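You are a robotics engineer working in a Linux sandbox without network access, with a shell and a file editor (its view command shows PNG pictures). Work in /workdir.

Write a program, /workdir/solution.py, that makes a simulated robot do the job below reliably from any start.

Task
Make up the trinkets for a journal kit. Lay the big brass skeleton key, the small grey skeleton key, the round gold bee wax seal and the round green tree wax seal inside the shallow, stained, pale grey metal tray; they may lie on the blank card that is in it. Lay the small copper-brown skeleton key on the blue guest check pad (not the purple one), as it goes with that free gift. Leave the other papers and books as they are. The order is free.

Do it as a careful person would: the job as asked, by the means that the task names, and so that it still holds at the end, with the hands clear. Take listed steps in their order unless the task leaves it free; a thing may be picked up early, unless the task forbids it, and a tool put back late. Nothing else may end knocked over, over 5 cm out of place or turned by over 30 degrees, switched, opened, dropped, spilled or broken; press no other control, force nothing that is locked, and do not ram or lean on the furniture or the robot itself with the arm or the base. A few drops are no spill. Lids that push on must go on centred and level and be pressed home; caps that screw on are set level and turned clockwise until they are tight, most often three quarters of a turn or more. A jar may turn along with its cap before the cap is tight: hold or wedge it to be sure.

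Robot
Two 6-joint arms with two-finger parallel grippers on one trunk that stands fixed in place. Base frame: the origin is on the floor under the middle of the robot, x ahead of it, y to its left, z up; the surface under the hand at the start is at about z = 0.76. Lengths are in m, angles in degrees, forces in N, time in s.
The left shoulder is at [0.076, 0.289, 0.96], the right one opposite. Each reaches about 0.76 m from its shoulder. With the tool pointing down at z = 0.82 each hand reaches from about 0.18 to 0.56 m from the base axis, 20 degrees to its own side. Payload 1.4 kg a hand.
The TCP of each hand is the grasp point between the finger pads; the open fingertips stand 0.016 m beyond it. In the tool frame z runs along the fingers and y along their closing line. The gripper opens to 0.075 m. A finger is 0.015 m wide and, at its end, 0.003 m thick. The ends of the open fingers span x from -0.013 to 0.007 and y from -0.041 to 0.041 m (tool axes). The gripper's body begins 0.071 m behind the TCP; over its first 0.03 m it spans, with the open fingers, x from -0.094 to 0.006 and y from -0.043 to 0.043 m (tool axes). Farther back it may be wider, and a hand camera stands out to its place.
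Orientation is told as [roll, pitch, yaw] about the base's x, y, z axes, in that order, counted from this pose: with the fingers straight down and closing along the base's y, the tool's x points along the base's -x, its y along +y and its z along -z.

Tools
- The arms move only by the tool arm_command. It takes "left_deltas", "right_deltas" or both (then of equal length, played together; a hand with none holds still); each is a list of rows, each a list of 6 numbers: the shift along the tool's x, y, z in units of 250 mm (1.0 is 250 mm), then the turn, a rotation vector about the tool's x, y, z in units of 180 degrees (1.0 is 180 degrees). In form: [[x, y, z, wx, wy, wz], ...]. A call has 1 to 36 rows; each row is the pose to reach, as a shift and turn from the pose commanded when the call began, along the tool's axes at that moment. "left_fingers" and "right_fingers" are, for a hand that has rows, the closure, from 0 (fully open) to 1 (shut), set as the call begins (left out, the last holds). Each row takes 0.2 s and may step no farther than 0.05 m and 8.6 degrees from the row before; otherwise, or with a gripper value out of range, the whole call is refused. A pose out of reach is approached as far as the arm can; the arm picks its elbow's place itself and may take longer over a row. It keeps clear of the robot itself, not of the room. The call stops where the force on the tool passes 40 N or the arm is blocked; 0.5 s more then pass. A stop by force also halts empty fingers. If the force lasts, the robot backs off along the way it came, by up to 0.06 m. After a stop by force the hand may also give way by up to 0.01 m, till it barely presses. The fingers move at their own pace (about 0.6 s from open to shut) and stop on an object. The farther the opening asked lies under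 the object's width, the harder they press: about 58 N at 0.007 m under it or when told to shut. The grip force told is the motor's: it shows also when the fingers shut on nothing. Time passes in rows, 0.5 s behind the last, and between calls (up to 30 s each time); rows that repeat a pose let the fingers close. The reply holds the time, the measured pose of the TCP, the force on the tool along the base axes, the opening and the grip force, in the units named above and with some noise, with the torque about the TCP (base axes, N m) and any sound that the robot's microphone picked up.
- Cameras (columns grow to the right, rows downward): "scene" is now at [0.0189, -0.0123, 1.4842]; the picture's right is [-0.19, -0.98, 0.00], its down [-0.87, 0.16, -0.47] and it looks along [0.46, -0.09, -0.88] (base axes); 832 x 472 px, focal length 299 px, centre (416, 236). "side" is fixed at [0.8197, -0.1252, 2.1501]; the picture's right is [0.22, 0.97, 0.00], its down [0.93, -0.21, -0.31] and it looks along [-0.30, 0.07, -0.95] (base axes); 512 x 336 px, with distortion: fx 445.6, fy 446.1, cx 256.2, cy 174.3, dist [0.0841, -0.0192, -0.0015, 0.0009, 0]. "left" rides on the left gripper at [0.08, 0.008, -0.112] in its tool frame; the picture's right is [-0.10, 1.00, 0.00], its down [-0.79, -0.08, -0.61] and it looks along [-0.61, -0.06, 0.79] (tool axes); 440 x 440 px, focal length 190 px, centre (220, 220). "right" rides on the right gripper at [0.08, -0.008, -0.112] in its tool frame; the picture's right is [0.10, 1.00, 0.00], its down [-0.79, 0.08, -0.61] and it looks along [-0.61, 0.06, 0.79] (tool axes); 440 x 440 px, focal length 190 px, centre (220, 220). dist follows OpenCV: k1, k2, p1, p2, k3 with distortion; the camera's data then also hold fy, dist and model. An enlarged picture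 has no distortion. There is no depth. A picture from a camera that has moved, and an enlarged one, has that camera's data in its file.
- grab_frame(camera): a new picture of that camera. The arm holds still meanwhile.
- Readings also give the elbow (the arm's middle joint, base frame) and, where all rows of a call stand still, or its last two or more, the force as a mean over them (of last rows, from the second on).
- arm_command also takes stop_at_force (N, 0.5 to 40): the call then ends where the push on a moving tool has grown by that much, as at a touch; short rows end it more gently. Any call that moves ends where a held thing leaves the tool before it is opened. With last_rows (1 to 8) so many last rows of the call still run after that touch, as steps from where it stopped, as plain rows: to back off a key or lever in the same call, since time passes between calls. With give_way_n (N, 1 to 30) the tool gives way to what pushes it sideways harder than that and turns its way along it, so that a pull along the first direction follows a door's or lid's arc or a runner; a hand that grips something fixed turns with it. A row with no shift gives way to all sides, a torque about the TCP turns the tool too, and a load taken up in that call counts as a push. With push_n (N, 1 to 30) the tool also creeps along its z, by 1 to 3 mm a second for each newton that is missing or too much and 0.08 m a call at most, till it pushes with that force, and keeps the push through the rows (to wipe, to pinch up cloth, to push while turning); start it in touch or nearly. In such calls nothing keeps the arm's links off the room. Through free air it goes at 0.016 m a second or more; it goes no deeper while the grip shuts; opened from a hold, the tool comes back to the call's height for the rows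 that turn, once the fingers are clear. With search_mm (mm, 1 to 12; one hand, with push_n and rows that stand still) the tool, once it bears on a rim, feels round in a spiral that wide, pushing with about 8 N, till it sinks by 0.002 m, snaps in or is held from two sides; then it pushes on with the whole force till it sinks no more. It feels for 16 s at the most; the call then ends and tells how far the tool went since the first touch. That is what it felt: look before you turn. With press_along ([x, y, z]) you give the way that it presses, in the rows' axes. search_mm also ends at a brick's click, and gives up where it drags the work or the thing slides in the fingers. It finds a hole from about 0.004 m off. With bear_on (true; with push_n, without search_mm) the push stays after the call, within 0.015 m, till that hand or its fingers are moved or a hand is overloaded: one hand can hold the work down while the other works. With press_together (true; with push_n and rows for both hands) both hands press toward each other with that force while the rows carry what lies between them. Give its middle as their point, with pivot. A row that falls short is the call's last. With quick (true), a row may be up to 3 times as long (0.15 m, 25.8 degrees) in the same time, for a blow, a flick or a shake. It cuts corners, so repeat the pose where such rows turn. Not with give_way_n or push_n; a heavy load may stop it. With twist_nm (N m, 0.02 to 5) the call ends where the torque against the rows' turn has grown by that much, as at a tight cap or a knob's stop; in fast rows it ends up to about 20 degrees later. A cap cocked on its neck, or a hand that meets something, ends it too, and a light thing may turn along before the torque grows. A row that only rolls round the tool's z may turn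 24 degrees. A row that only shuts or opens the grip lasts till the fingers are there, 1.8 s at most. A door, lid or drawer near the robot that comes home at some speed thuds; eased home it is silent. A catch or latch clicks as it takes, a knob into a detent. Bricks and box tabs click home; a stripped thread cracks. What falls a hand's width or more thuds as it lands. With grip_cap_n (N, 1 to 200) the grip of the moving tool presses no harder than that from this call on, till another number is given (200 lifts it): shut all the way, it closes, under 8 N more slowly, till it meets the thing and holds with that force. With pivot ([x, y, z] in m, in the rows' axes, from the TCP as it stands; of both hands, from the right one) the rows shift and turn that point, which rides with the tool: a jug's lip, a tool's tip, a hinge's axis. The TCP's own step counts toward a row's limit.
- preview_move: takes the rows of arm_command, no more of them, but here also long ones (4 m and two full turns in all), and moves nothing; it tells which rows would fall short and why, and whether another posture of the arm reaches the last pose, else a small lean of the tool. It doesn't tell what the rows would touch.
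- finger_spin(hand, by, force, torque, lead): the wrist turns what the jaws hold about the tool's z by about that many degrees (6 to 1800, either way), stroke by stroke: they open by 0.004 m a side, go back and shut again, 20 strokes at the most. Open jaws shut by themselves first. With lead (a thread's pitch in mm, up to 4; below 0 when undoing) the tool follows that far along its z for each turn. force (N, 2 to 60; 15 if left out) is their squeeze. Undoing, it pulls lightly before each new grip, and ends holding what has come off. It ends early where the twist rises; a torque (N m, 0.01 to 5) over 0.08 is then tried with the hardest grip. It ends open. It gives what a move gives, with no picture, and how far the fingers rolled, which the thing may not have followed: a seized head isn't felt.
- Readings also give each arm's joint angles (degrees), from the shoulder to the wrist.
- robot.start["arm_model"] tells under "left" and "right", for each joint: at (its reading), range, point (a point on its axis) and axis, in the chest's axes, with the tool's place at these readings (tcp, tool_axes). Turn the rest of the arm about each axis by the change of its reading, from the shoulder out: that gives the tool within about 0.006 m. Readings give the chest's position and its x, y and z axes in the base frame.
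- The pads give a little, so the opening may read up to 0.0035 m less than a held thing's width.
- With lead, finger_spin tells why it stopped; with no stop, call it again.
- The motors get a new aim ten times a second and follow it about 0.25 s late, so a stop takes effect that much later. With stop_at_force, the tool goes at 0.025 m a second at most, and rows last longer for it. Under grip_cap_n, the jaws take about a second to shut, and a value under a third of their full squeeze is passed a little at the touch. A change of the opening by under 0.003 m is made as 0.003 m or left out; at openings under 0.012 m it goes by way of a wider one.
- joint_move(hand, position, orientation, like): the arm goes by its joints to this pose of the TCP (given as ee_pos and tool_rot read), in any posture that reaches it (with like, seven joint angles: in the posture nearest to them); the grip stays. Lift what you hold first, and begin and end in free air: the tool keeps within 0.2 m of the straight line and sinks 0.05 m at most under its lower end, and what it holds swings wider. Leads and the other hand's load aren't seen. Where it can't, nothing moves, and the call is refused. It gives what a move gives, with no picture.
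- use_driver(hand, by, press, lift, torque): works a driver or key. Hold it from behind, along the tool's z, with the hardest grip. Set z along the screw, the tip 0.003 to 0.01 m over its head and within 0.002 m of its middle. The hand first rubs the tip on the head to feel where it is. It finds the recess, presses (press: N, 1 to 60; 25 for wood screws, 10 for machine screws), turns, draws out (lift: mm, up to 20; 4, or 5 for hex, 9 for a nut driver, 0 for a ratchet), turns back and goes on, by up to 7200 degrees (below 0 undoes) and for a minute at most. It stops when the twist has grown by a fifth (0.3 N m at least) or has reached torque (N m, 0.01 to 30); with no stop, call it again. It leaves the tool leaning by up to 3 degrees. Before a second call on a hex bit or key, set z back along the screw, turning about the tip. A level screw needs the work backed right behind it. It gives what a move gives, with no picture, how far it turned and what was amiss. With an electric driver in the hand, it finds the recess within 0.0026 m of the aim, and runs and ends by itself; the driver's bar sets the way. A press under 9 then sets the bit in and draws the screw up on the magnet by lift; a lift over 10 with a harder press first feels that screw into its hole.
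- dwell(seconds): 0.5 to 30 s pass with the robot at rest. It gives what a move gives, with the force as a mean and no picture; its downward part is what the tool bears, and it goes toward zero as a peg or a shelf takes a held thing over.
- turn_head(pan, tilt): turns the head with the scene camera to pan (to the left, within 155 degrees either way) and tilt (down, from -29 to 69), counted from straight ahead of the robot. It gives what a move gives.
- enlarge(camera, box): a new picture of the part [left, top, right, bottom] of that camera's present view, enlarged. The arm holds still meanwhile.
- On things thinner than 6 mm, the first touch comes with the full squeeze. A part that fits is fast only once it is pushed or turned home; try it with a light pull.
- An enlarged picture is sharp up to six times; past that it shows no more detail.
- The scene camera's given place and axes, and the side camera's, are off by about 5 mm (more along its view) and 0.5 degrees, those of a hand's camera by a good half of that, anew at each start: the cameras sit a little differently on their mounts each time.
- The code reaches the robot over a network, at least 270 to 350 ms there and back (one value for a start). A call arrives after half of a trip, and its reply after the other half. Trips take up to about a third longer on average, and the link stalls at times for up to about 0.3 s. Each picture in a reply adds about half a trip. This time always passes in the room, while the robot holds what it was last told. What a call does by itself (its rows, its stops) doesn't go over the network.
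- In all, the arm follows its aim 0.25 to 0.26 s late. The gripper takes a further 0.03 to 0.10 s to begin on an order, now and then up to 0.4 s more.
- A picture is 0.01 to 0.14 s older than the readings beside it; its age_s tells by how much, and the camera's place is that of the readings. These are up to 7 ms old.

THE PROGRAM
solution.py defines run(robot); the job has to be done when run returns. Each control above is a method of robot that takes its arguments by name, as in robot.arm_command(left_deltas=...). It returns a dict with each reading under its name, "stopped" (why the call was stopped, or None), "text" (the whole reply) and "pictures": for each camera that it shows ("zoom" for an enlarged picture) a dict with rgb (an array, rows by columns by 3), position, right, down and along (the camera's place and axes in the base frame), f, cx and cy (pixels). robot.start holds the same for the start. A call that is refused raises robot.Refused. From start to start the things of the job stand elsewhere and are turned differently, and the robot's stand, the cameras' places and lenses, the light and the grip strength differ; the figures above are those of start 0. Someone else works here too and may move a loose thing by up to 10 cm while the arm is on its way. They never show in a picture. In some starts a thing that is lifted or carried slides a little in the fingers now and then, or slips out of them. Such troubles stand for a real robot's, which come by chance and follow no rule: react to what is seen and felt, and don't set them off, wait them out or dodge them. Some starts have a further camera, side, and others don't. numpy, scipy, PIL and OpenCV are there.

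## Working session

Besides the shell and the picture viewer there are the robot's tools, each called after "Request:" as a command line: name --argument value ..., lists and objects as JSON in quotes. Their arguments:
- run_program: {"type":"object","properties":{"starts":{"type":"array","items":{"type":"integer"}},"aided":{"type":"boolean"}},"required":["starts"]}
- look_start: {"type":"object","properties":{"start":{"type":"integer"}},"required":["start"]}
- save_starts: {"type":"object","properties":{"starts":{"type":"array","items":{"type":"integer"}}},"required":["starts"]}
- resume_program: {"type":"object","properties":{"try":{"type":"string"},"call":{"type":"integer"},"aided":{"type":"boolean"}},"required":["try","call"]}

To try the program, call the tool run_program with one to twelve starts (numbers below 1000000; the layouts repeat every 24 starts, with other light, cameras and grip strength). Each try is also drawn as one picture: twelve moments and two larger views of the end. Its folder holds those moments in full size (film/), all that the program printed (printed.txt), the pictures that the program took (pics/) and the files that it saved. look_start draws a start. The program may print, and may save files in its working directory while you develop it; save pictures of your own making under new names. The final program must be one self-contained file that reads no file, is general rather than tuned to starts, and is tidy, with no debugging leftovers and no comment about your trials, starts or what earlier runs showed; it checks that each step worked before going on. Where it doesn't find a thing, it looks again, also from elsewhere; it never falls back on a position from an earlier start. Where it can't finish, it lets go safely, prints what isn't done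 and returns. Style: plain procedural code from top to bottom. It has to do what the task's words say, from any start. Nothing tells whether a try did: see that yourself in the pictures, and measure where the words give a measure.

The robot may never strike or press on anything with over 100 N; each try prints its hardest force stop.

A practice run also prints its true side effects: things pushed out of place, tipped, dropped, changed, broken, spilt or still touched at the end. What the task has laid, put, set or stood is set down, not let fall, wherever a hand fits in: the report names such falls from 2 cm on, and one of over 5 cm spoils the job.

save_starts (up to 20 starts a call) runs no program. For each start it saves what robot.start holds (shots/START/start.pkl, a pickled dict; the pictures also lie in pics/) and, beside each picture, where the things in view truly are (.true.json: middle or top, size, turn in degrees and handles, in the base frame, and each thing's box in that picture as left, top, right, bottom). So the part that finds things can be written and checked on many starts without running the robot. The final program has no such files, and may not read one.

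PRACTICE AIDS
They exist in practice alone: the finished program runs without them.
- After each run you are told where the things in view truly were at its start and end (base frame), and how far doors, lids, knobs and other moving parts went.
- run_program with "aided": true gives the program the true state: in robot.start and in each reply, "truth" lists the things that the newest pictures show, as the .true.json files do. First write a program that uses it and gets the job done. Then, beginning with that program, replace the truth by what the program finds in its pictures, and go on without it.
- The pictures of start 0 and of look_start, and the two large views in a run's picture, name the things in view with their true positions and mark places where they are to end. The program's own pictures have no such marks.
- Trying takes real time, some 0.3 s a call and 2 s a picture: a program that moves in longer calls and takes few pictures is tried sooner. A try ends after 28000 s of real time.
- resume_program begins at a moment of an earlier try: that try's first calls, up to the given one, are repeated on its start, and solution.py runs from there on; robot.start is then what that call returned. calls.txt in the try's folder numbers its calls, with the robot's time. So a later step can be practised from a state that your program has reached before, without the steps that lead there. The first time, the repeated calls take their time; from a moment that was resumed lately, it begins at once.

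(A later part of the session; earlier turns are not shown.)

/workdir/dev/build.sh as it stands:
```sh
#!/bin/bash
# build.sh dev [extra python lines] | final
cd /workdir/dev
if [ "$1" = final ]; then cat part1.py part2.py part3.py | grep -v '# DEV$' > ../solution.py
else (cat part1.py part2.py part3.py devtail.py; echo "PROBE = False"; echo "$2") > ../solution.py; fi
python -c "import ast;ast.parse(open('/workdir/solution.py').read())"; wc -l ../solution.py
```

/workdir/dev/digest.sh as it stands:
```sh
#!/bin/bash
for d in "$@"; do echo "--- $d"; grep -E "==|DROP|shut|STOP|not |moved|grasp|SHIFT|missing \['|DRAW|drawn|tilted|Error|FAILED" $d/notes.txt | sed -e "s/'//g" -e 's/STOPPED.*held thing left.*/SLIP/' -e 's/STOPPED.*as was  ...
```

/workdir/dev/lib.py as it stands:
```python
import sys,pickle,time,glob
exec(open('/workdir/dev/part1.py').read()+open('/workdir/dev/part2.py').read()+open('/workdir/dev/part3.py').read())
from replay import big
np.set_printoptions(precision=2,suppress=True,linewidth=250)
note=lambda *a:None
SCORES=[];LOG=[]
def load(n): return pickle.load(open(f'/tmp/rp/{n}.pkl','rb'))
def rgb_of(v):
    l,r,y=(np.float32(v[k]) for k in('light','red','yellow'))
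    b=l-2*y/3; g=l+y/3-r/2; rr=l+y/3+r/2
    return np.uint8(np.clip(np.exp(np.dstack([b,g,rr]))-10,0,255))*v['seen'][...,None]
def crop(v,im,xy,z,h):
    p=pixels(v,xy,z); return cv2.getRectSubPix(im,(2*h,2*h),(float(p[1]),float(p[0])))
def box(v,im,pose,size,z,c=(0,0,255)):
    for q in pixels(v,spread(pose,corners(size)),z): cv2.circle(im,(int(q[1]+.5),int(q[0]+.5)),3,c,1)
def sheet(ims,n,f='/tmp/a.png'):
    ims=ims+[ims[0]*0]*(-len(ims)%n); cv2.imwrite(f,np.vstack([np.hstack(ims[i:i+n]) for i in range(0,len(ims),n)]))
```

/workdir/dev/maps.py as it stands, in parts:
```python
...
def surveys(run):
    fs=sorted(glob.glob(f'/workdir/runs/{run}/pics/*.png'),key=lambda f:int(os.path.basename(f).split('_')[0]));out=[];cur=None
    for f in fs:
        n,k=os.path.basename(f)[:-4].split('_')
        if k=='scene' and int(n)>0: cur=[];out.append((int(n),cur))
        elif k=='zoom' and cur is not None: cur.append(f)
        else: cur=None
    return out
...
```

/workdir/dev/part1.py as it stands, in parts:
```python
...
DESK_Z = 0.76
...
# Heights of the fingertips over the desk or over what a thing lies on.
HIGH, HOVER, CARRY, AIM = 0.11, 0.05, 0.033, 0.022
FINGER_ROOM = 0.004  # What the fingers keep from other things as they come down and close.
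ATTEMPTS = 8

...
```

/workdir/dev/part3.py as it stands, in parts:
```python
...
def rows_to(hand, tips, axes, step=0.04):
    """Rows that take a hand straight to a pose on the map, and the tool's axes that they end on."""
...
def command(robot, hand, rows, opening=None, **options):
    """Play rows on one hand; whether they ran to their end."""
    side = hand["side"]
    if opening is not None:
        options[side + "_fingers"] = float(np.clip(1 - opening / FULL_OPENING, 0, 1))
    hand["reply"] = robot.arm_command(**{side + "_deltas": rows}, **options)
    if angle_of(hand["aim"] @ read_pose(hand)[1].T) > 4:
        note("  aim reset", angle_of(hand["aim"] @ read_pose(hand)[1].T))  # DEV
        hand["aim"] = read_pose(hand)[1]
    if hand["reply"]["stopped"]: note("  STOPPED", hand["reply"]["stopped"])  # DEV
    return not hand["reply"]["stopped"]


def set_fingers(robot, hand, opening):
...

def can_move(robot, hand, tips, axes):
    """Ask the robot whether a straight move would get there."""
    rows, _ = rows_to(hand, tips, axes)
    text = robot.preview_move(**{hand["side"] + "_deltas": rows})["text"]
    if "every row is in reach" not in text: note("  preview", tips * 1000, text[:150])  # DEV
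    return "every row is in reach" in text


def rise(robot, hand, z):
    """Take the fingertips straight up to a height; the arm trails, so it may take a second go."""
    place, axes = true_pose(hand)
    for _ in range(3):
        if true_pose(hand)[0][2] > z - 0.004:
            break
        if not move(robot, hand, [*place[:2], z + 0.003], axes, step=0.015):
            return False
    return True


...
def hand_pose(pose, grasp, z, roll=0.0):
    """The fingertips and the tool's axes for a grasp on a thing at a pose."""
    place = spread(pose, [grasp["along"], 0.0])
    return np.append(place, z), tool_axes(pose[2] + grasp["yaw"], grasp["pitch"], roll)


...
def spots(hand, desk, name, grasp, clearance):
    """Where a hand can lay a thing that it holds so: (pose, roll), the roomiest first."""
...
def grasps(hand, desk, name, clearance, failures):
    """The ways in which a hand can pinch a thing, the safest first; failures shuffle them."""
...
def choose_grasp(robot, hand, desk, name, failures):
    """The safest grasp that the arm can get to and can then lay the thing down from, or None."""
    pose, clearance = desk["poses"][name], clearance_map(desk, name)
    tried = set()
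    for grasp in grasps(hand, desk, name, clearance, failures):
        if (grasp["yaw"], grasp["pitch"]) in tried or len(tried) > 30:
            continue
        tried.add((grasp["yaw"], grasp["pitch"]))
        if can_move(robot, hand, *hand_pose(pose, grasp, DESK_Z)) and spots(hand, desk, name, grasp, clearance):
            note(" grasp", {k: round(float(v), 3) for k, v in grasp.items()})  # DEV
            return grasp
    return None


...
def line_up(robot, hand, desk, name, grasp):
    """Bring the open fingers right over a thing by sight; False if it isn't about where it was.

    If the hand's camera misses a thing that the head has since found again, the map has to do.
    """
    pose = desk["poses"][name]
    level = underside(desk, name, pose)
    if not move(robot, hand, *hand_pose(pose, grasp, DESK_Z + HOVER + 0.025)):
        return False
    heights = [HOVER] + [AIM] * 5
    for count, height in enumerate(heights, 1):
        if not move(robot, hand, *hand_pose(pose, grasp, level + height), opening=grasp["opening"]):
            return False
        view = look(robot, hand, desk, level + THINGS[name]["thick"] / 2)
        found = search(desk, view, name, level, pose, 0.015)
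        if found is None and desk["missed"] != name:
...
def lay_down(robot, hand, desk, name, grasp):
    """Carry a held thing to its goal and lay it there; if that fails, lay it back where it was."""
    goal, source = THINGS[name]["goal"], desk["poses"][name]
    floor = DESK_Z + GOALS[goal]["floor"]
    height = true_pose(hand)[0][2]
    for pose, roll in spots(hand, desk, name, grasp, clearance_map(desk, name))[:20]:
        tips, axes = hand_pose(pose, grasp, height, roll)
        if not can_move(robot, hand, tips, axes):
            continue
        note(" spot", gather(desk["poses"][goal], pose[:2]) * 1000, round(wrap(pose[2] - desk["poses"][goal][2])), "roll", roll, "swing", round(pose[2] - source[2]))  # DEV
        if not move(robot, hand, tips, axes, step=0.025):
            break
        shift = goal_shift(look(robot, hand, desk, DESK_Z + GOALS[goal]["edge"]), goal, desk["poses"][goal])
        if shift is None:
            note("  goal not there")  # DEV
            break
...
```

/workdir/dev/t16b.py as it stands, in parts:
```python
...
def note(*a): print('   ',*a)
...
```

```bash
cd /workdir/dev; ./digest.sh ../runs/017_start17 | cut -c1-250; sed -n '/== copper key 0/,/== copper key 1/p' ../runs/017_start17/notes.txt | cut -c1-170; sed -n '/== tree seal 0/,/== tree seal 1/p' ../runs/017_start17/notes.txt | cut -c1-170; cat > t29.py <<'EOF'
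from lib import *
from maps import surveys
import json
S=surveys('017_start17');n,fs=S[0]
ims=[cv2.imread(f) for f in fs]+[cv2.imread(f'/workdir/runs/017_start17/pics/{n:03d}_scene.png')]
print([i.shape for i in ims])
h=400;cv2.imwrite('/tmp/a.png',np.hstack([cv2.resize(i,(i.shape[1]*h//i.shape[0],h)) for i in (ims[0],ims[2])]))
EOF
python t29.py
```

```text
--- ../runs/017_start17

[11] == brass key 0 [318. 287.3 172.5]| grasp 180,-0.003,0 r0.106| shut 0.0073|
[38] == bee seal 0 [427.4 185.2 -0. ]| grasp 345,0,0 r0.033| shut 0.0304|
[66] == tree seal 0 [211.6 137.6 0. ]| grasp 330,0,0 r0.048| shut 0.0322| fs|
[98] == grey key 0 [ 403.9 -244.2 184.3]| grasp 180,-0.002,0 r0.059| moved [-62.3 -38.5 4.4]|
[112] == grey key 1 [ 340.6 -283.4 188.3]| grasp 180,-0.002,0 r0.083| shut 0.0032|
[138] == copper key 0 [ 215. -268.5 11.8]| grasp 0,-0.001,0 r0.138|
[159] == copper key 1 [ 215.1 -268.5 11.9]| grasp 0,-0.001,0 r0.138|
[180] == copper key 2 [ 215.1 -268.5 11.8]| grasp 0,-0.001,0 r0.138|
[201] == copper key 3 [ 215. -268.5 11.9]| grasp 0,-0.001,0 r0.138|
[222] == copper key 4 [ 215. -268.5 11.9]| grasp 0,0.006,0 r0.135| shut 0.0024| fs|
[138] == copper key 0 [ 215.  -268.5   11.8]
[140]  grasp {'yaw': 0.0, 'along': -0.001, 'pitch': 0.0, 'opening': 0.026, 'room': 0.138}
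[143]   look 0 (161, 171, 0.0) [ 0.2 -4.  -3. ] [ 3.1  5.7 -1.3]
[143]   off 10.8 1.3 h 67.4
[145]   look 0 (164, 172, 0.0) [ 0.3 -3.9 -3. ] [ 3.3  5.6 -1.1]
[145]   off 11.7 1.5 h 65.9
[147]   look 0 (167, 171, 0.0) [ 0.3 -4.  -3. ] [ 3.2  5.6 -1.2]
[147]   off 11.7 1.6 h 65.8
[148]   aim reset 5.4100775866575175
[149]   look 0 (167, 172, 0.0) [ 0.3 -3.9 -3. ] [ 3.3  5.6 -1.2]
[149]   off 11.7 1.5 h 65.7
[151]   look 0 (170, 172, 0.0) [ 0.3 -3.9 -3. ] [ 3.3  5.6 -1.1]
[151]   off 11.8 1.5 h 65.8
[153]   look 0 (168, 172, 0.0) [ 0.4 -4.  -2.9] [ 3.2  5.5 -1.2]
[153]   off 11.6 1.6 h 65.7
[159] survey missing [] done ['bras', 'bee ', 'tree', 'grey']
[159] == copper key 1 [ 215.1 -268.5   11.9]
[66] == tree seal 0 [211.6 137.6   0. ]
[68]   preview [211.6 137.6 760. ] left hand would fall short: row 7 (row 7: the arm would meet the robot's body; short by 0.009 m and 2.0 degrees; no clear posture reach
[69]   preview [211.6 137.6 760. ] left hand would fall short: row 9 (row 9: the arm would meet the robot's body; short by 0.026 m and 6.0 degrees; no clear posture reach
[70]  grasp {'yaw': 330.0, 'along': 0.0, 'pitch': 0.0, 'opening': 0.054, 'room': 0.048}
[73]   look 0 (108, 117, 0.0) [ 2.4  1.8 -1.2] [ 4.5  8.3 -4.6]
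[73]   off 3.7 2.0 h 50.4
[75]   look 0 (72, 77, 0.0) [ 2.4  1.7 -1.1] [ 5.   8.7 -3.8]
[75]   off 2.7 0.6 h 25.3
[76]   down lost 1.4 at [ 1.2  0.8 -1.6] F [ 2.1 -1.2  4.1]
[77]   down lost 3.7 at [ 1.3  0.8 -1.9] F [-1.2  1.5  7.8]
[78]   shut 0.0322 59.5
[80]   lifted 0.0322 [213.4 138.4 795.4]
[81]  spot [  0. -42.] -148 roll 0 swing -60
[83]   look 0 (52, 72, 0.0) [ 2.5  2.9 -0.6] [ 3.  13.9 -7.5]
[83]   off [1.9 3.1 3.6] 1.6 0.0322
[85]   STOPPED stopped in row 4 (left hand): the force on the tool changed by as much as was asked; the commanded pose now lies on the row's line, as far along as the too
[85]   down lost 13.0 at [-2.5  0.6 10. ] F [ 0.8 -0.3 -1.5]
[86]   down lost 3.1 at [-1.8 -1.1  9.1] F [ 2.7 -2.5  0.6]
[87]   down lost 2.3 at [-1.8 -0.5  7.4] F [-5.6  6.   0.5]
[88]   down lost 3.6 at [-1.3 -1.9  7. ] F [-0.7  2.   0.8]
[90]   ease 0.7 [-0.9  0.3  2. ]
[98] survey missing [] done ['bras', 'bee ', 'tree']
[98] == grey key 0 [ 403.9 -244.2  184.3]
[100]  grasp {'yaw': 180.0, 'along': -0.002, 'pitch': 0.0, 'opening': 0.027, 'room': 0.059}
[103]   look 0 (137, 150, 0.0) [ 0.3 -3.4 -2.8] [0.4 6.5 0.2]
[103]   off 8.5 4.6 h 51.6
[105]   look 0 (106, 115, 0.0) [-0.1 -3.5 -2.7] [ 0.4  6.5 -0.5]
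[105]   moved [-62.3 -38.5   4.4]
[112] survey missing [] done ['bras', 'bee ', 'tree']
[112] == grey key 1 [ 340.6 -283.4  188.3]
[114]  grasp {'yaw': 180.0, 'along': -0.002, 'pitch': 0.0, 'opening': 0.027, 'room': 0.083}
[117]   look 0 (212, 216, 0.0) [-0.3 -3.5 -2.9] [ 1.3  5.6 -0.5]
[117]   off 2.0 0.1 h 49.9
[119]   look 0 (163, 173, 0.0) [-0.2 -3.6 -3.1] [ 1.6  4.6 -0.2]
[119]   off 1.0 0.3 h 23.1
[120]   down lost 2.8 at [ 0.1  0.7 -0.2] F [-0.3  0.1  5.4]
[121]   shut 0.0032 60.1
[123]   lifted 0.0032 [ 343.4 -282.1  795.5]
[124]  spot [-90. -18.] 100 roll 0 swing 0
[126]   look 0 (98, 110, 0.0) [ 0.9 -3.6 -2.9] [-1.4  6.  -1.9]
[126]   off [0.2 1.1 5.4] 1.8 0.0032
[128]   down lost 2.8 at [ 1.8  2.3 -0.2] F [-0.2 -1.1  3.2]
[130]   ease 0.5 [-3.5 -2.4  1.7]
[138] survey missing [] done ['bras', 'bee ', 'tree', 'grey']
[138] == copper key 0 [ 215.  -268.5   11.8]
[140]  grasp {'yaw': 0.0, 'along': -0.001, 'pitch': 0.0, 'opening': 0.026, 'room': 0.138}
[143]   look 0 (161, 171, 0.0) [ 0.2 -4.  -3. ] [ 3.1  5.7 -1.3]
[143]   off 10.8 1.3 h 67.4
[145]   look 0 (164, 172, 0.0) [ 0.3 -3.9 -3. ] [ 3.3  5.6 -1.1]
[145]   off 11.7 1.5 h 65.9
[147]   look 0 (167, 171, 0.0) [ 0.3 -4.  -3. ] [ 3.2  5.6 -1.2]
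[147]   off 11.7 1.6 h 65.8
[148]   aim reset 5.4100775866575175
[149]   look 0 (167, 172, 0.0) [ 0.3 -3.9 -3. ] [ 3.3  5.6 -1.2]
[149]   off 11.7 1.5 h 65.7
[151]   look 0 (170, 172, 0.0) [ 0.3 -3.9 -3. ] [ 3.3  5.6 -1.1]
[151]   off 11.8 1.5 h 65.8
[153]   look 0 (168, 172, 0.0) [ 0.4 -4.  -2.9] [ 3.2  5.5 -1.2]
[153]   off 11.6 1.6 h 65.7
[159] survey missing [] done ['bras', 'bee ', 'tree', 'grey']
[159] == copper key 1 [ 215.1 -268.5   11.9]
[161]  grasp {'yaw': 0.0, 'along': -0.001, 'pitch': 0.0, 'opening': 0.026, 'room': 0.138}
[164]   look 0 (170, 174, 0.0) [ 0.2 -3.9 -2.9] [ 3.4  6.  -1.8]
[164]   off 8.9 0.7 h 72.1
[166]   look 0 (168, 173, 0.0) [ 0.2 -4.  -2.9] [ 3.2  5.8 -1.5]
[166]   off 9.0 0.7 h 72.0
[167]   aim reset 4.15606933251755
[168]   look 0 (160, 172, 0.0) [ 0.2 -4.  -2.9] [ 3.3  5.8 -1.4]
[168]   off 9.0 0.7 h 72.1
[170]   look 0 (171, 173, 0.0) [ 0.2 -4.  -2.9] [ 3.3  5.7 -1.6]
[170]   off 9.0 0.7 h 71.9
[172]   look 0 (172, 173, 0.0) [ 0.2 -4.  -2.9] [ 3.3  5.7 -1.6]
[172]   off 9.1 0.7 h 71.9
[174]   look 0 (171, 173, 0.0) [ 0.2 -3.9 -2.9] [ 3.2  5.7 -1.5]
[174]   off 9.0 0.7 h 72.0
[180] survey missing [] done ['bras', 'bee ', 'tree', 'grey']
[180] == copper key 2 [ 215.1 -268.5   11.8]
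[182]  grasp {'yaw': 0.0, 'along': -0.001, 'pitch': 0.0, 'opening': 0.026, 'room': 0.138}
[185]   look 0 (172, 179, 0.0) [ 0.2 -4.  -3. ] [ 3.3  5.6 -1.6]
[185]   off 10.4 1.4 h 74.7
[186]   aim reset 5.11639405045525
[187]   look 0 (173, 178, 0.0) [ 0.2 -3.9 -3. ] [ 3.4  5.5 -1.6]
[187]   off 10.5 1.4 h 74.8
[189]   look 0 (169, 180, 0.0) [ 0.1 -3.9 -3. ] [ 3.5  5.9 -1.7]
[189]   off 10.6 1.5 h 74.6
[191]   look 0 (173, 178, 0.0) [ 0.2 -3.9 -3. ] [ 3.3  5.6 -1.6]
[191]   off 10.4 1.4 h 74.8
[192]   aim reset 4.265383425535861
[193]   look 0 (173, 179, 0.0) [ 0.1 -4.  -3. ] [ 3.3  5.7 -1.7]
[193]   off 10.5 1.5 h 74.7
[195]   look 0 (169, 179, 0.0) [ 0.1 -3.9 -3.1] [ 3.3  5.6 -1.6]
[195]   off 10.5 1.4 h 74.8
[201] survey missing [] done ['bras', 'bee ', 'tree', 'grey']
[201] == copper key 3 [ 215.  -268.5   11.9]
[203]  grasp {'yaw': 0.0, 'along': -0.001, 'pitch': 0.0, 'opening': 0.026, 'room': 0.138}
[206]   look 0 (174, 178, 0.0) [ 0.2 -4.  -3. ] [ 3.3  5.5 -1.5]
[206]   off 10.0 1.3 h 74.0
[208]   look 0 (174, 179, 0.0) [ 0.2 -4.  -3. ] [ 3.4  5.5 -1.4]
[208]   off 10.0 1.2 h 74.1
[209]   aim reset 4.686792403308257
[210]   look 0 (174, 178, 0.0) [ 0.2 -4.  -3. ] [ 3.3  5.6 -1.4]
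[210]   off 10.0 1.3 h 74.0
[212]   look 0 (173, 178, 0.0) [ 0.2 -4.  -3. ] [ 3.3  5.5 -1.5]
[212]   off 10.0 1.3 h 74.0
[214]   look 0 (171, 177, 0.0) [ 0.2 -4.  -3. ] [ 3.2  5.4 -1.5]
[214]   off 10.5 1.4 h 73.6
[215]   aim reset 4.068216349877551
[216]   look 0 (170, 177, 0.0) [ 0.2 -4.  -3. ] [ 3.3  5.6 -1.5]
[216]   off 10.4 1.4 h 73.6
[222] survey missing [] done ['bras', 'bee ', 'tree', 'grey']
[222] == copper key 4 [ 215.  -268.5   11.9]
[224]  grasp {'yaw': 0.0, 'along': 0.006, 'pitch': 0.0, 'opening': 0.026, 'room': 0.135}
[227]   look 0 (146, 154, 0.0) [ 0.2 -4.  -3.1] [ 3.4  5.5 -1. ]
[227]   off 4.7 1.6 h 53.0
[229]   look 0 (70, 73, 0.0) [ 0.2 -4.1 -2.7] [ 3.6  6.3 -1.6]
[229]   off 5.0 1.7 h 20.3
[231]   look 0 (73, 76, 0.0) [ 0.2 -4.1 -2.7] [ 3.7  6.4 -1.5]
[231]   off 4.6 0.6 h 20.3
[233]   look 0 (98, 102, 0.0) [ 0.2 -4.  -2.7] [ 3.9  6.1 -1.2]
[233]   off 2.6 0.5 h 22.1
[234]   down lost 2.3 at [ 3.3  0.8 -0.7] F [0.6 0.7 5.1]
[235]   shut 0.0024 60.0
[236]   lifted 0.0024 [ 220.4 -266.9  790.5]
[237]  spot [23.  -0.5] 167 roll 8 swing -60
[239]   look 0 (62, 73, 0.0) [-0.8 -3.3 -3.3] [-0.6  3.   1.3]
[239]   off [-1.9 -1.4  3.3] 1.5 0.0024
[241]   STOPPED stopped in row 3 (right hand): the force on the tool changed by as much as was asked; the commanded pose now lies on the row's line, as far along as the t
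[241]   down lost 8.9 at [-1.8 -0.9  5.9] F [-0.2  0.8 -0.7]
[242]   down lost 4.4 at [-0.5 -1.2  6.3] F [-4.6  0.6  0.3]
[243]   down lost -1.3 at [-1.8 -1.2  1. ] F [-4.5  0.   1.1]
[244]   down lost 4.1 at [-0.7 -1.5  1.1] F [-4.4 -0.1  0.7]
[247]   ease 4.8 [0.7 0.4 6.9]
[255] survey missing [] done ['bras', 'bee ', 'tree', 'grey', 'copp']
[255] low scores [(229, 'copper key', 0.66), (231, 'copper key', 0.66)]
[(472, 832, 3), (472, 832, 3), (472, 832, 3)]
```

View /tmp/a.png

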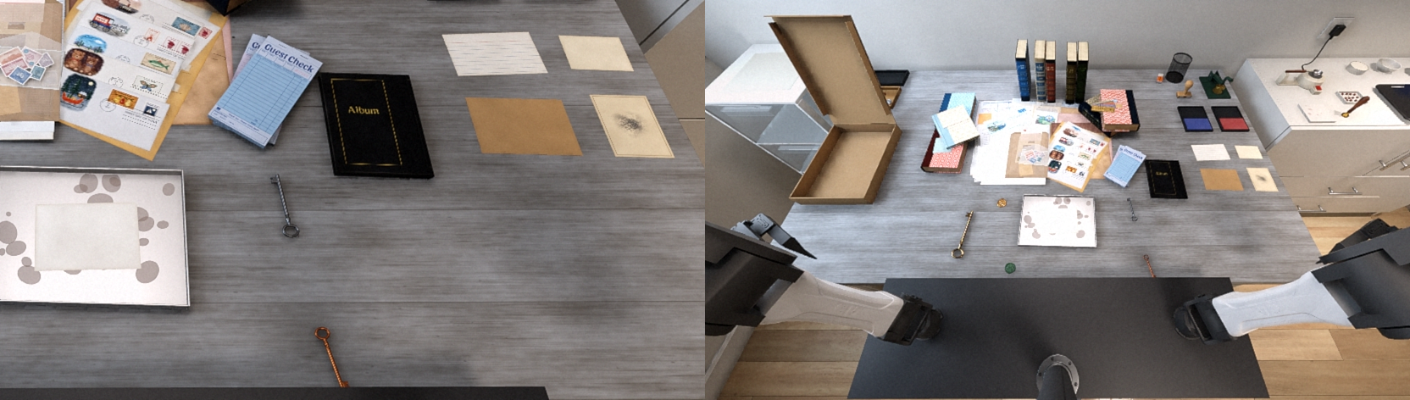

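```bash
cd /workdir/dev; python - <<'EOF'
import pickle,glob,re,collections
L=pickle.load(open('../runs/017_start17/log.pkl','rb'))
for i in (139,140,141,143,145,147,225,227,229): print(i,L[i][0],L[i][2].get('stopped'),'|',L[i][2]['text'][:420].replace('\n',' / '),'\n')
print([k for k in L[141][2]])
print(L[68-1][2]['text'][:700]); print(L[69-1][2]['text'][:700])
EOF
```

```text
139 preview_move None | every row is in reach 

140 arm_command None | time_s: 250.7 / left_ee_pos: [0.1316, 0.5369, 1.0035] / left_tool_rot: [-3.5, 0.7, 61.0] / left_force: [0.2, -1.1, -0.7] / left_ft_torque: [0.03, -0.02, 0.01] / left_finger_gap: 0.075 / left_finger_force: 0.1 / left_joint angles: [-73.2, 5.5, 0.0, 93.6, 82.3, 86.7, -12.2] / left_elbow: [0.073, 0.343, 1.223] / right_ee_pos: [0.222, -0.2755, 0.8506] / right_tool_rot: [0.1, 3.8, 14.2] / right_force: [3.5, -0.2, 0.1] / right_ft_torque: [0.03, 0 

141 arm_command None | time_s: 251.7 / left_ee_pos: [0.1316, 0.5369, 1.0035] / left_tool_rot: [-3.5, 0.7, 61.0] / left_force: [0.2, -1.7, -0.3] / left_ft_torque: [0.03, 0.02, 0.02] / left_finger_gap: 0.075 / left_finger_force: 0.1 / left_joint angles: [-73.2, 5.5, 0.0, 93.6, 82.3, 86.7, -12.2] / left_elbow: [0.073, 0.343, 1.223] / right_ee_pos: [0.2233, -0.274, 0.8447] / right_tool_rot: [0.1, 2.8, 14.6] / right_force: [3.5, 0.0, 2.6] / right_ft_torque: [-0.07, 0. 

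143 arm_command None | time_s: 253.7 / left_ee_pos: [0.1316, 0.5369, 1.0035] / left_tool_rot: [-3.5, 0.8, 61.0] / left_force: [-0.4, -1.8, -0.2] / left_ft_torque: [0.03, 0.05, 0.0] / left_finger_gap: 0.075 / left_finger_force: 0.1 / left_joint angles: [-73.2, 5.5, 0.0, 93.6, 82.3, 86.7, -12.2] / left_elbow: [0.073, 0.343, 1.223] / right_ee_pos: [0.2239, -0.2738, 0.843] / right_tool_rot: [0.0, 2.5, 14.6] / right_force: [4.1, 0.5, 3.4] / right_ft_torque: [-0.11, 0. 

145 arm_command None | time_s: 255.6 / left_ee_pos: [0.1316, 0.5369, 1.0035] / left_tool_rot: [-3.5, 0.8, 61.0] / left_force: [-1.2, -1.4, -0.8] / left_ft_torque: [0.02, 0.0, 0.02] / left_finger_gap: 0.075 / left_finger_force: 0.2 / left_joint angles: [-73.2, 5.5, 0.0, 93.6, 82.3, 86.7, -12.2] / left_elbow: [0.073, 0.343, 1.223] / right_ee_pos: [0.2239, -0.2738, 0.843] / right_tool_rot: [0.0, 2.5, 14.6] / right_force: [4.1, -0.1, 3.7] / right_ft_torque: [-0.16, 0 

147 arm_command None | time_s: 257.5 / left_ee_pos: [0.1317, 0.537, 1.0035] / left_tool_rot: [-3.5, 0.8, 61.0] / left_force: [-0.9, -0.2, -0.8] / left_ft_torque: [0.04, 0.03, 0.0] / left_finger_gap: 0.075 / left_finger_force: 0.1 / left_joint angles: [-73.2, 5.5, 0.0, 93.6, 82.3, 86.7, -12.2] / left_elbow: [0.073, 0.343, 1.223] / right_ee_pos: [0.2239, -0.2738, 0.843] / right_tool_rot: [0.0, 2.5, 14.6] / right_force: [4.1, 0.4, 4.2] / right_ft_torque: [-0.12, 0.8 

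225 arm_command None | time_s: 361.6 / left_ee_pos: [0.1317, 0.537, 1.0033] / left_tool_rot: [-3.6, 0.9, 61.0] / left_force: [0.1, -0.9, -0.6] / left_ft_torque: [0.02, 0.05, -0.04] / left_finger_gap: 0.075 / left_finger_force: 0.1 / left_joint angles: [-73.2, 5.6, 0.0, 93.5, 82.4, 86.6, -12.3] / left_elbow: [0.0731, 0.3437, 1.2231] / right_ee_pos: [0.2233, -0.2697, 0.8301] / right_tool_rot: [0.7, 2.6, 15.1] / right_force: [2.2, -0.9, 2.3] / right_ft_torque: [-0.0 

227 arm_command None | time_s: 363.8 / left_ee_pos: [0.1317, 0.537, 1.0033] / left_tool_rot: [-3.6, 0.9, 61.0] / left_force: [0.0, -1.4, -0.3] / left_ft_torque: [0.03, 0.02, 0.02] / left_finger_gap: 0.075 / left_finger_force: 0.0 / left_joint angles: [-73.2, 5.6, 0.0, 93.5, 82.4, 86.6, -12.3] / left_elbow: [0.0731, 0.3437, 1.2231] / right_ee_pos: [0.2135, -0.2727, 0.7978] / right_tool_rot: [0.8, 4.7, 14.6] / right_force: [2.1, 2.2, 0.5] / right_ft_torque: [0.02,  

229 arm_command None | time_s: 367.7 / left_ee_pos: [0.1317, 0.537, 1.0033] / left_tool_rot: [-3.6, 0.9, 61.0] / left_force: [0.4, -0.3, -0.5] / left_ft_torque: [0.04, 0.0, 0.04] / left_finger_gap: 0.075 / left_finger_force: 0.1 / left_joint angles: [-73.2, 5.6, 0.0, 93.5, 82.4, 86.6, -12.3] / left_elbow: [0.0731, 0.3437, 1.2231] / right_ee_pos: [0.214, -0.2729, 0.7978] / right_tool_rot: [0.7, 4.6, 13.4] / right_force: [-1.9, 0.3, 0.3] / right_ft_torque: [-0.03,  

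['stopped', 'text', 'time_s', 'left_ee_pos', 'left_tool_rot', 'left_force', 'left_ft_torque', 'left_finger_gap', 'left_finger_force', 'left_joint angles', 'left_elbow', 'right_ee_pos', 'right_tool_rot', 'right_force', 'right_ft_torque', 'right_finger_gap', 'right_finger_force', 'right_joint angles', 'right_elbow', 'right hand out of reach, approached as far as the arm can', "right joints allow a turn about the tool's z of", 'chest position', 'chest axes', 'head pan, tilt', 'truth', 'pictures']
left hand would fall short: row 7 (row 7: the arm would meet the robot's body; short by 0.009 m and 2.0 degrees; no clear posture reaches the last pose from here; it does with the tool turned by [-11.0, 10.0, -1.0] degrees about the base axes)
left hand would fall short: row 9 (row 9: the arm would meet the robot's body; short by 0.026 m and 6.0 degrees; no clear posture reaches the last pose from here; it does with the tool turned by [4.0, 15.0, 0.0] degrees about the base axes)
```

```bash
cd /workdir/dev; python - <<'EOF'
import pickle,glob,re,collections
L=pickle.load(open('../runs/017_start17/log.pkl','rb'))
for i in (140,141,143,145,147,225,227,229,231,232,234,235,236,237,238,239): 
    r=L[i][2];print(i,L[i][0],r.get('right_ee_pos'),r.get('right_force'),r.get('right_ft_torque'),{k:v for k,v in r.items() if 'reach' in k or 'allow' in k})
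c=collections.Counter()
for f in sorted(glob.glob('../runs/01[45]_*/log.pkl'))+['../runs/017_start17/log.pkl']:
    for j,(n,k,r) in enumerate(pickle.load(open(f,'rb'))):
        for key in r:
            if 'reach' in key: c[f[8:-8]]+=1; print(f[8:-8],j,key[:5],str(r[key])[:150]) if '017' not in f else 0
print(c)
EOF
```

```text
140 arm_command [0.222, -0.2755, 0.8506] [3.5, -0.2, 0.1] [0.03, 0.03, 0.04] {"right joints allow a turn about the tool's z of": [130.0, -120.0]}
141 arm_command [0.2233, -0.274, 0.8447] [3.5, 0.0, 2.6] [-0.07, 0.52, 0.01] {'right hand out of reach, approached as far as the arm can': "row 1 (row 1: the arm would meet the robot's body; short by 0.013 m and 0.0 degrees)", "right joints allow a turn about the tool's z of": [0.0, -120.0]}
143 arm_command [0.2239, -0.2738, 0.843] [4.1, 0.5, 3.4] [-0.11, 0.53, 0.04] {'right hand out of reach, approached as far as the arm can': "row 1 (row 1: the arm would meet the robot's body; short by 0.023 m and 1.0 degrees)", "right joints allow a turn about the tool's z of": [0.0, -120.0]}
145 arm_command [0.2239, -0.2738, 0.843] [4.1, -0.1, 3.7] [-0.16, 0.87, -0.04] {'right hand out of reach, approached as far as the arm can': "row 1 (row 1: the arm would meet the robot's body; short by 0.023 m and 1.0 degrees)", "right joints allow a turn about the tool's z of": [0.0, -120.0]}
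147 arm_command [0.2239, -0.2738, 0.843] [4.1, 0.4, 4.2] [-0.12, 0.89, -0.01] {'right hand out of reach, approached as far as the arm can': "row 1 (row 1: the arm would meet the robot's body; short by 0.023 m and 1.0 degrees)", "right joints allow a turn about the tool's z of": [0.0, -120.0]}
225 arm_command [0.2233, -0.2697, 0.8301] [2.2, -0.9, 2.3] [-0.06, 0.36, 0.06] {"right joints allow a turn about the tool's z of": [130.0, -120.0]}
227 arm_command [0.2135, -0.2727, 0.7978] [2.1, 2.2, 0.5] [0.02, 0.04, 0.03] {"right joints allow a turn about the tool's z of": [110.0, -80.0]}
229 arm_command [0.214, -0.2729, 0.7978] [-1.9, 0.3, 0.3] [-0.03, -0.02, 0.03] {"right joints allow a turn about the tool's z of": [110.0, -90.0]}
231 arm_command [0.2209, -0.2723, 0.7993] [-3.5, 0.4, 0.5] [-0.03, -0.01, 0.07] {"right joints allow a turn about the tool's z of": [110.0, -90.0]}
232 grab_frame None None None {}
234 arm_command [0.222, -0.2721, 0.7765] [1.0, 0.5, 5.4] [0.03, -0.05, 0.0] {"right joints allow a turn about the tool's z of": [120.0, -90.0]}
235 arm_command [0.2179, -0.2728, 0.8077] [-0.6, -0.3, -1.8] [0.02, -0.05, 0.0] {"right joints allow a turn about the tool's z of": [130.0, -110.0]}
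236 preview_move None None None {'every row is in reach': ''}
237 arm_command [0.56, -0.2409, 0.8084] [5.7, 0.9, 1.2] [-0.09, 0.07, 0.02] {"right joints allow a turn about the tool's z of": [70.0, -20.0]}
238 grab_frame None None None {}
239 arm_command [0.5583, -0.2404, 0.8024] [-4.0, 0.0, 0.9] [-0.06, 0.09, 0.01] {"right joints allow a turn about the tool's z of": [70.0, -20.0]}
014_start10 12 every 
014_start10 22 every 
014_start10 35 every 
014_start10 45 every 
014_start10 64 every 
014_start10 74 every 
014_start10 87 every 
014_start10 106 every 
014_start10 116 every 
014_start10 133 every 
014_start10 145 every 
014_start10 158 every 
014_start10 177 every 
014_start10 187 every 
014_start10 204 every 
014_start10 214 every 
014_start10 227 every 
014_start10 238 every 
014_start10 251 every 
014_start10 268 every 
014_start10 278 every 
014_start10 292 every 
014_start10 302 every 
014_start11 12 every 
014_start11 26 every 
014_start11 39 every 
014_start11 49 every 
014_start11 65 every 
014_start11 75 every 
014_start11 88 every 
014_start11 109 every 
014_start11 121 every 
014_start11 137 every 
014_start11 157 every 
014_start11 167 every 
014_start11 181 every 
014_start11 202 every 
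014_start11 212 every 
014_start11 225 every 
014_start11 235 every 
014_start11 252 every 
014_start11 262 every 
014_start11 276 every 
014_start11 286 every 
014_start2 12 every 
014_start2 24 every 
014_start2 38 every 
014_start2 48 every 
014_start2 64 every 
014_start2 74 every 
014_start2 87 every 
014_start2 97 every 
014_start2 114 every 
014_start2 124 every 
014_start2 138 every 
014_start2 158 every 
014_start2 177 every 
014_start2 196 every 
014_start2 208 every 
014_start2 222 every 
014_start2 232 every 
014_start2 249 every 
014_start2 259 every 
014_start2 273 every 
014_start2 285 every 
014_start2 304 every 
014_start2 314 every 
014_start4 12 every 
014_start4 23 every 
014_start4 33 every 
014_start4 46 every 
014_start4 64 every 
014_start4 81 every 
014_start4 91 every 
014_start4 104 every 
014_start4 124 every 
014_start4 135 every 
014_start4 152 every 
014_start4 163 every 
014_start4 176 every 
014_start4 195 every 
014_start4 206 every 
014_start4 223 every 
014_start4 234 every 
014_start4 248 every 
014_start4 259 every 
014_start4 276 every 
014_start4 287 every 
014_start4 301 every 
014_start4 312 every 
014_start4 331 every 
014_start4 341 every 
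014_start8 12 every 
014_start8 22 every 
014_start8 35 every 
014_start8 54 every 
014_start8 71 every 
014_start8 81 every 
014_start8 95 every 
014_start8 114 every 
014_start8 123 every 
014_start8 139 every 
014_start8 149 every 
014_start8 162 every 
014_start8 172 every 
014_start8 189 every 
014_start8 199 every 
014_start8 212 every 
014_start8 222 every 
014_start8 238 every 
014_start8 248 every 
014_start8 261 every 
014_start8 283 every 
014_start8 295 every 
015_start12000 12 every 
015_start12000 22 every 
015_start12000 40 every 
015_start12000 50 every 
015_start12000 67 every 
015_start12000 85 every 
015_start12000 95 every 
015_start12000 112 every 
015_start12000 127 every 
015_start12000 138 every 
015_start12000 155 every 
015_start12000 168 every 
015_start1201 12 every 
015_start1201 22 every 
015_start1201 42 every 
015_start1201 52 every 
015_start1201 70 every 
015_start1201 82 every 
015_start1201 99 every 
015_start1201 113 every 
015_start1201 129 every 
015_start1201 140 every 
015_start3603 12 every 
015_start3603 22 every 
015_start3603 39 every 
015_start3603 49 every 
015_start3603 65 every 
015_start3603 77 every 
015_start3603 93 every 
015_start3603 103 every 
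015_start3603 122 every 
015_start3603 132 every 
015_start5405 12 every 
015_start5405 24 every 
015_start5405 34 every 
015_start5405 44 every 
015_start5405 59 every 
015_start5405 69 every 
015_start5405 86 every 
015_start5405 96 every 
015_start5405 114 every 
015_start5405 126 every 
015_start5405 143 every 
015_start5405 153 every 
015_start7206 12 every 
015_start7206 23 every 
015_start7206 33 every 
015_start7206 44 every 
015_start7206 64 every 
015_start7206 77 every 
015_start7206 98 every 
015_start7206 111 every 
015_start7206 129 every 
015_start7206 139 every 
015_start7206 156 every 
015_start7206 166 every 
015_start9609 12 every 
015_start9609 22 every 
015_start9609 39 every 
015_start9609 49 every 
015_start9609 67 every 
015_start9609 77 every 
015_start9609 94 every 
015_start9609 104 every 
015_start9609 121 every 
015_start9609 130 every 
Counter({'017_start17': 39, '014_start4': 25, '014_start10': 23, '014_start2': 23, '014_start8': 22, '014_start11': 21, '015_start12000': 12, '015_start5405': 12, '015_start7206': 12, '015_start1201': 10, '015_start3603': 10, '015_start9609': 10})
```

```bash
cd /workdir/dev; python - <<'EOF'
s=open('part3.py').read()
old=s[s.index('def can_move('):s.index('def rise(')]
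new='''def can_work_at(robot, hand, tips, axes):
    """Ask the robot whether a hand can go straight to a pose, down to the desk and up again.

    The way up is tried a little nearer to the robot, as a margin from its stand.
    """
    heights = DESK_Z + np.linspace(0, APPROACH, 5)
    path = [[*tips[:2], z] for z in heights[::-1] if z < tips[2]]
    path += [[tips[0] - STAND_ROOM, tips[1], z] for z in heights]
    rows = rows_to(hand, tips, axes)[0] + [rows_to(hand, np.array(point), axes)[0][-1] for point in path]
    text = robot.preview_move(**{hand["side"] + "_deltas": rows[-36:]})["text"]
    if "every row is in reach" not in text: note("  preview", tips * 1000, len(rows), text[:150])  # DEV
    return "every row is in reach" in text


'''
s=s.replace(old,new)
s=s.replace('''    if hand["reply"]["stopped"]: note("  STOPPED", hand["reply"]["stopped"])  # DEV
    return not hand["reply"]["stopped"]
''','''    if hand["reply"]["stopped"]: note("  STOPPED", hand["reply"]["stopped"])  # DEV
    if "out of reach" in hand["reply"]["text"]: note("  STOPPED short", [v for k, v in hand["reply"].items() if "reach" in k])  # DEV
    return not hand["reply"]["stopped"] and "would meet the robot's body" not in hand["reply"]["text"]
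''')
old=s[s.index('    tried = set()\n'):s.index('            note(" grasp"')]
new='''    tried = set()
    for grasp in grasps(hand, desk, name, clearance, failures):
        place = grasp["yaw"], grasp["pitch"], grasp["along"]
        if place in tried or len(tried) > 60:
            continue
        tried.add(place)
        if can_work_at(robot, hand, *hand_pose(pose, grasp, DESK_Z + APPROACH)) \\
                and spots(hand, desk, name, grasp, clearance):
'''
s=s.replace(old,new)
s=s.replace('if not can_move(robot, hand, tips, axes):','if not can_work_at(robot, hand, tips, axes):')
s=s.replace('DESK_Z + HOVER + 0.025','DESK_Z + APPROACH')
assert 'can_move' not in s
open('part3.py','w').write(s)
s=open('part1.py').read()
s=s.replace('HIGH, HOVER, CARRY, AIM = 0.11, 0.05, 0.033, 0.022','HIGH, APPROACH, HOVER, CARRY, AIM = 0.11, 0.075, 0.05, 0.033, 0.022')
s=s.replace('ATTEMPTS = 8','STAND_ROOM = 0.012  # What a hand keeps from the robot\'s stand, which overhangs the desk.\nATTEMPTS = 8')
open('part1.py','w').write(s)
EOF
./build.sh dev; python - <<'EOF'
import pickle
L=pickle.load(open('/workdir/runs/017_start17/log.pkl','rb'));print(L[143][2]['text'][-700:])
EOF
```

```text
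1088 ../solution.py
[-73.2, 5.5, 0.0, 93.6, 82.3, 86.7, -12.2]
left_elbow: [0.073, 0.343, 1.223]
right_ee_pos: [0.2239, -0.2738, 0.843]
right_tool_rot: [0.0, 2.5, 14.6]
right_force: [4.1, 0.5, 3.4]
right_ft_torque: [-0.11, 0.53, 0.04]
right_finger_gap: 0.0258
right_finger_force: 0.0
right_joint angles: [10.4, -1.7, 0.0, 139.9, 44.3, 90.2, -4.3]
right_elbow: [0.072, -0.2981, 1.2241]
right hand out of reach, approached as far as the arm can: row 1 (row 1: the arm would meet the robot's body; short by 0.023 m and 1.0 degrees)
right joints allow a turn about the tool's z of: [0.0, -120.0]
chest position: [-0.0002, 0.0, 0.96]
chest axes: [[1.0, 0.0, 0.0], [0.0, 1.0, 0.0], [0.0, 0.0, 1.0]]
head pan, tilt: [0.0, 60.1]
```

Request:
run_program --starts '[17,41,33,25]'

```text
start 17: the program ran to its end; ended at 275 s after 167 calls; force stops 0; side effects: none; picture: runs/018_start17/film.png
truly, at the start (base frame, m): brass skeleton key middle [0.318, 0.294, 0.765], turned 172.0 degrees; dyeing tray top [0.365, -0.001, 0.762], turned 88.0 degrees; bee wax seal middle [0.431, 0.189, 0.762], turned -152.0 degrees; tree wax seal middle [0.212, 0.141, 0.762], turned 40.0 degrees; small skeleton key middle [0.405, -0.248, 0.763], turned -176.0 degrees; small skeleton key middle [0.215, -0.271, 0.762], turned 11.0 degrees; guest check pad middle [0.58, -0.247, 0.771], turned -126.0 degrees; dyeing tray middle [0.365, -0.001, 0.767], turned 88.0 degrees; blank dyeing card middle [0.365, -0.001, 0.762], turned 91.0 degrees; sleigh envelope middle [0.554, -0.024, 0.765], turned -113.0 degrees; manila tag card middle [0.574, 0.116, 0.767], turned -80.0 degrees; grey receipt card middle [0.574, 0.063, 0.768], turned -92.0 degrees; top check of the blue pad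 middle [0.575, -0.244, 0.774], turned to -0.0 degrees (shut 0.0, open 170.0); teddy bear envelope middle [0.593, -0.032, 0.765], turned -113.0 degrees; top check of the purple pad middle [0.583, -0.243, 0.767], turned to -0.0 degrees (shut 0.0, open 170.0); guest check pad middle [0.588, -0.245, 0.764], turned -115.0 degrees
truly, at the end (base frame, m): brass skeleton key middle [0.347, 0.017, 0.768], turned 92.0 degrees; dyeing tray top [0.365, -0.001, 0.762], turned 88.0 degrees; bee wax seal middle [0.402, 0.053, 0.764], turned 138.0 degrees; tree wax seal middle [0.403, -0.006, 0.764], turned -44.0 degrees; small skeleton key middle [0.379, -0.092, 0.765], turned -176.0 degrees; small skeleton key middle [0.559, -0.232, 0.776], turned -48.0 degrees; guest check pad middle [0.58, -0.247, 0.771], turned -126.0 degrees
truly, parts that move: top check of the blue pad turns from 0 (shut) to 170 (open) degrees: -0 at the start, -0 to -0 on the way, -0 at the end; top check of the purple pad turns from 0 (shut) to 170 (open) degrees: -0 at the start, -0 to -0 on the way, -0 at the end; red diamond book cover turns from 0 (shut) to 178 (open) degrees: -0 at the start, -0 to -0 on the way, -0 at the end; black album cover turns from 0 (shut) to 178 (open) degrees: -0 at the start, -0 to -0 on the way, -0 at the end
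Done: both seals and two keys lie in the tray, and the copper key lies on the blue pad.
calls 168 cpu 54 attempts 6

start 41: the program ran to its end; ended at 283 s after 169 calls; force stops 0; side effects: none; picture: runs/018_start41/film.png
truly, at the start (base frame, m): brass skeleton key middle [0.318, 0.294, 0.765], turned 172.0 degrees; dyeing tray top [0.365, -0.001, 0.762], turned 88.0 degrees; bee wax seal middle [0.431, 0.189, 0.762], turned -152.0 degrees; tree wax seal middle [0.212, 0.141, 0.762], turned 40.0 degrees; small skeleton key middle [0.405, -0.248, 0.763], turned -176.0 degrees; small skeleton key middle [0.215, -0.271, 0.762], turned 11.0 degrees; guest check pad middle [0.58, -0.247, 0.771], turned -126.0 degrees; dyeing tray middle [0.365, -0.001, 0.767], turned 88.0 degrees; blank dyeing card middle [0.365, -0.001, 0.762], turned 91.0 degrees; top check of the blue pad middle [0.575, -0.244, 0.774], turned to -0.0 degrees (shut 0.0, open 170.0); top check of the purple pad middle [0.583, -0.243, 0.767], turned to -0.0 degrees (shut 0.0, open 170.0); guest check pad middle [0.588, -0.245, 0.764], turned -115.0 degrees; black album cover middle [0.526, -0.381, 0.771], turned to -0.0 degrees (shut 0.0, open 178.0); black album middle [0.526, -0.384, 0.766], turned 88.0 degrees; sleigh envelope middle [0.554, -0.024, 0.765], turned -113.0 degrees; teddy bear envelope middle [0.593, -0.032, 0.765], turned -113.0 degrees
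truly, at the end (base frame, m): brass skeleton key middle [0.345, 0.014, 0.768], turned 90.0 degrees; dyeing tray top [0.365, -0.001, 0.762], turned 88.0 degrees; bee wax seal middle [0.406, 0.045, 0.764], turned 137.0 degrees; tree wax seal middle [0.405, -0.015, 0.764], turned -20.0 degrees; small skeleton key middle [0.371, -0.092, 0.765], turned -176.0 degrees; small skeleton key middle [0.541, -0.233, 0.776], turned -38.0 degrees; guest check pad middle [0.58, -0.247, 0.771], turned -126.0 degrees
truly, parts that move: top check of the blue pad turns from 0 (shut) to 170 (open) degrees: -0 at the start, -0 to -0 on the way, -0 at the end; top check of the purple pad turns from 0 (shut) to 170 (open) degrees: -0 at the start, -0 to -0 on the way, -0 at the end; black album cover turns from 0 (shut) to 178 (open) degrees: -0 at the start, -0 to -0 on the way, -0 at the end; red diamond book cover turns from 0 (shut) to 178 (open) degrees: -0 at the start, -0 to -0 on the way, -0 at the end
Done: both seals and two keys lie in the tray, and the copper key lies on the blue pad.
calls 170 cpu 70 attempts 6

start 33: the program ran to its end; ended at 263 s after 156 calls; force stops 0; side effects: none; picture: runs/018_start33/film.png
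truly, at the start (base frame, m): brass skeleton key middle [0.402, 0.274, 0.765], turned -3.0 degrees; dyeing tray top [0.305, -0.071, 0.762], turned 92.0 degrees; bee wax seal middle [0.344, 0.142, 0.762], turned 92.0 degrees; tree wax seal middle [0.264, 0.093, 0.762], turned 177.0 degrees; small skeleton key middle [0.333, -0.353, 0.763], turned 98.0 degrees; small skeleton key middle [0.232, -0.352, 0.762], turned -61.0 degrees; guest check pad middle [0.58, -0.297, 0.771], turned -126.0 degrees; dyeing tray middle [0.305, -0.071, 0.767], turned 92.0 degrees; blank dyeing card middle [0.305, -0.071, 0.762], turned 95.0 degrees; manila tag card middle [0.574, 0.066, 0.767], turned -80.0 degrees; grey receipt card middle [0.574, 0.013, 0.768], turned -92.0 degrees; sleigh envelope middle [0.554, -0.074, 0.765], turned -113.0 degrees; postage stamp middle [0.606, 0.041, 0.77], turned -125.0 degrees; postage stamp middle [0.611, 0.018, 0.771], turned -111.0 degrees; vellum stamp envelope middle [0.623, 0.035, 0.771], turned -97.0 degrees; postage stamp middle [0.621, 0.05, 0.77], turned -63.0 degrees
truly, at the end (base frame, m): brass skeleton key middle [0.326, -0.058, 0.768], turned -83.0 degrees; dyeing tray top [0.305, -0.071, 0.762], turned 92.0 degrees; bee wax seal middle [0.272, -0.069, 0.764], turned 31.0 degrees; tree wax seal middle [0.264, -0.007, 0.764], turned -113.0 degrees; small skeleton key middle [0.277, -0.164, 0.765], turned 179.0 degrees; small skeleton key middle [0.563, -0.281, 0.776], turned -40.0 degrees; guest check pad middle [0.58, -0.297, 0.771], turned -126.0 degrees
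truly, parts that move: top check of the blue pad turns from 0 (shut) to 170 (open) degrees: -0 at the start, -0 to -0 on the way, -0 at the end; red diamond book cover turns from 0 (shut) to 178 (open) degrees: -0 at the start, -0 to -0 on the way, -0 at the end; black album cover turns from 0 (shut) to 178 (open) degrees: -0 at the start, -0 to -0 on the way, -0 at the end; top check of the purple pad turns from 0 (shut) to 170 (open) degrees: -0 at the start, -0 to -0 on the way, -0 at the end
Done: both seals and two keys lie in the tray, and the copper key lies on the blue pad.
calls 157 cpu 56 attempts 5

start 25: the program ran to its end; ended at 292 s after 175 calls; force stops 0; side effects: none; picture: runs/018_start25/film.png
truly, at the start (base frame, m): brass skeleton key middle [0.417, 0.231, 0.765], turned -92.0 degrees; dyeing tray top [0.28, -0.039, 0.762], turned -160.0 degrees; bee wax seal middle [0.276, 0.14, 0.762], turned -98.0 degrees; tree wax seal middle [0.246, 0.184, 0.762], turned -58.0 degrees; small skeleton key middle [0.409, -0.249, 0.763], turned -125.0 degrees; small skeleton key middle [0.374, -0.365, 0.762], turned 50.0 degrees; guest check pad middle [0.58, -0.247, 0.771], turned -126.0 degrees; dyeing tray middle [0.28, -0.039, 0.767], turned -160.0 degrees; blank dyeing card middle [0.28, -0.039, 0.762], turned -157.0 degrees; manila tag card middle [0.574, 0.116, 0.767], turned -80.0 degrees; grey receipt card middle [0.574, 0.063, 0.768], turned -92.0 degrees; postage stamp middle [0.606, 0.091, 0.77], turned -125.0 degrees; sleigh envelope middle [0.554, -0.024, 0.765], turned -113.0 degrees; postage stamp middle [0.611, 0.068, 0.771], turned -111.0 degrees; postage stamp middle [0.621, 0.1, 0.77], turned -63.0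 degrees; vellum stamp envelope middle [0.623, 0.085, 0.771], turned -97.0 degrees
truly, at the end (base frame, m): brass skeleton key middle [0.288, -0.027, 0.768], turned -132.0 degrees; dyeing tray top [0.28, -0.039, 0.762], turned -160.0 degrees; bee wax seal middle [0.345, -0.03, 0.764], turned -138.0 degrees; tree wax seal middle [0.299, -0.076, 0.764], turned -44.0 degrees; small skeleton key middle [0.363, -0.079, 0.765], turned -154.0 degrees; small skeleton key middle [0.566, -0.231, 0.776], turned -50.0 degrees; guest check pad middle [0.58, -0.247, 0.771], turned -126.0 degrees
truly, parts that move: top check of the blue pad turns from 0 (shut) to 170 (open) degrees: -0 at the start, -0 to -0 on the way, -0 at the end; top check of the purple pad turns from 0 (shut) to 170 (open) degrees: -0 at the start, -0 to -0 on the way, -0 at the end; red diamond book cover turns from 0 (shut) to 178 (open) degrees: -0 at the start, -0 to -0 on the way, -0 at the end; black album cover turns from 0 (shut) to 178 (open) degrees: -0 at the start, -0 to -0 on the way, -0 at the end
Done: both seals and two keys lie in the tray, and the copper key lies on the blue pad.
calls 176 cpu 55 attempts 6
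```

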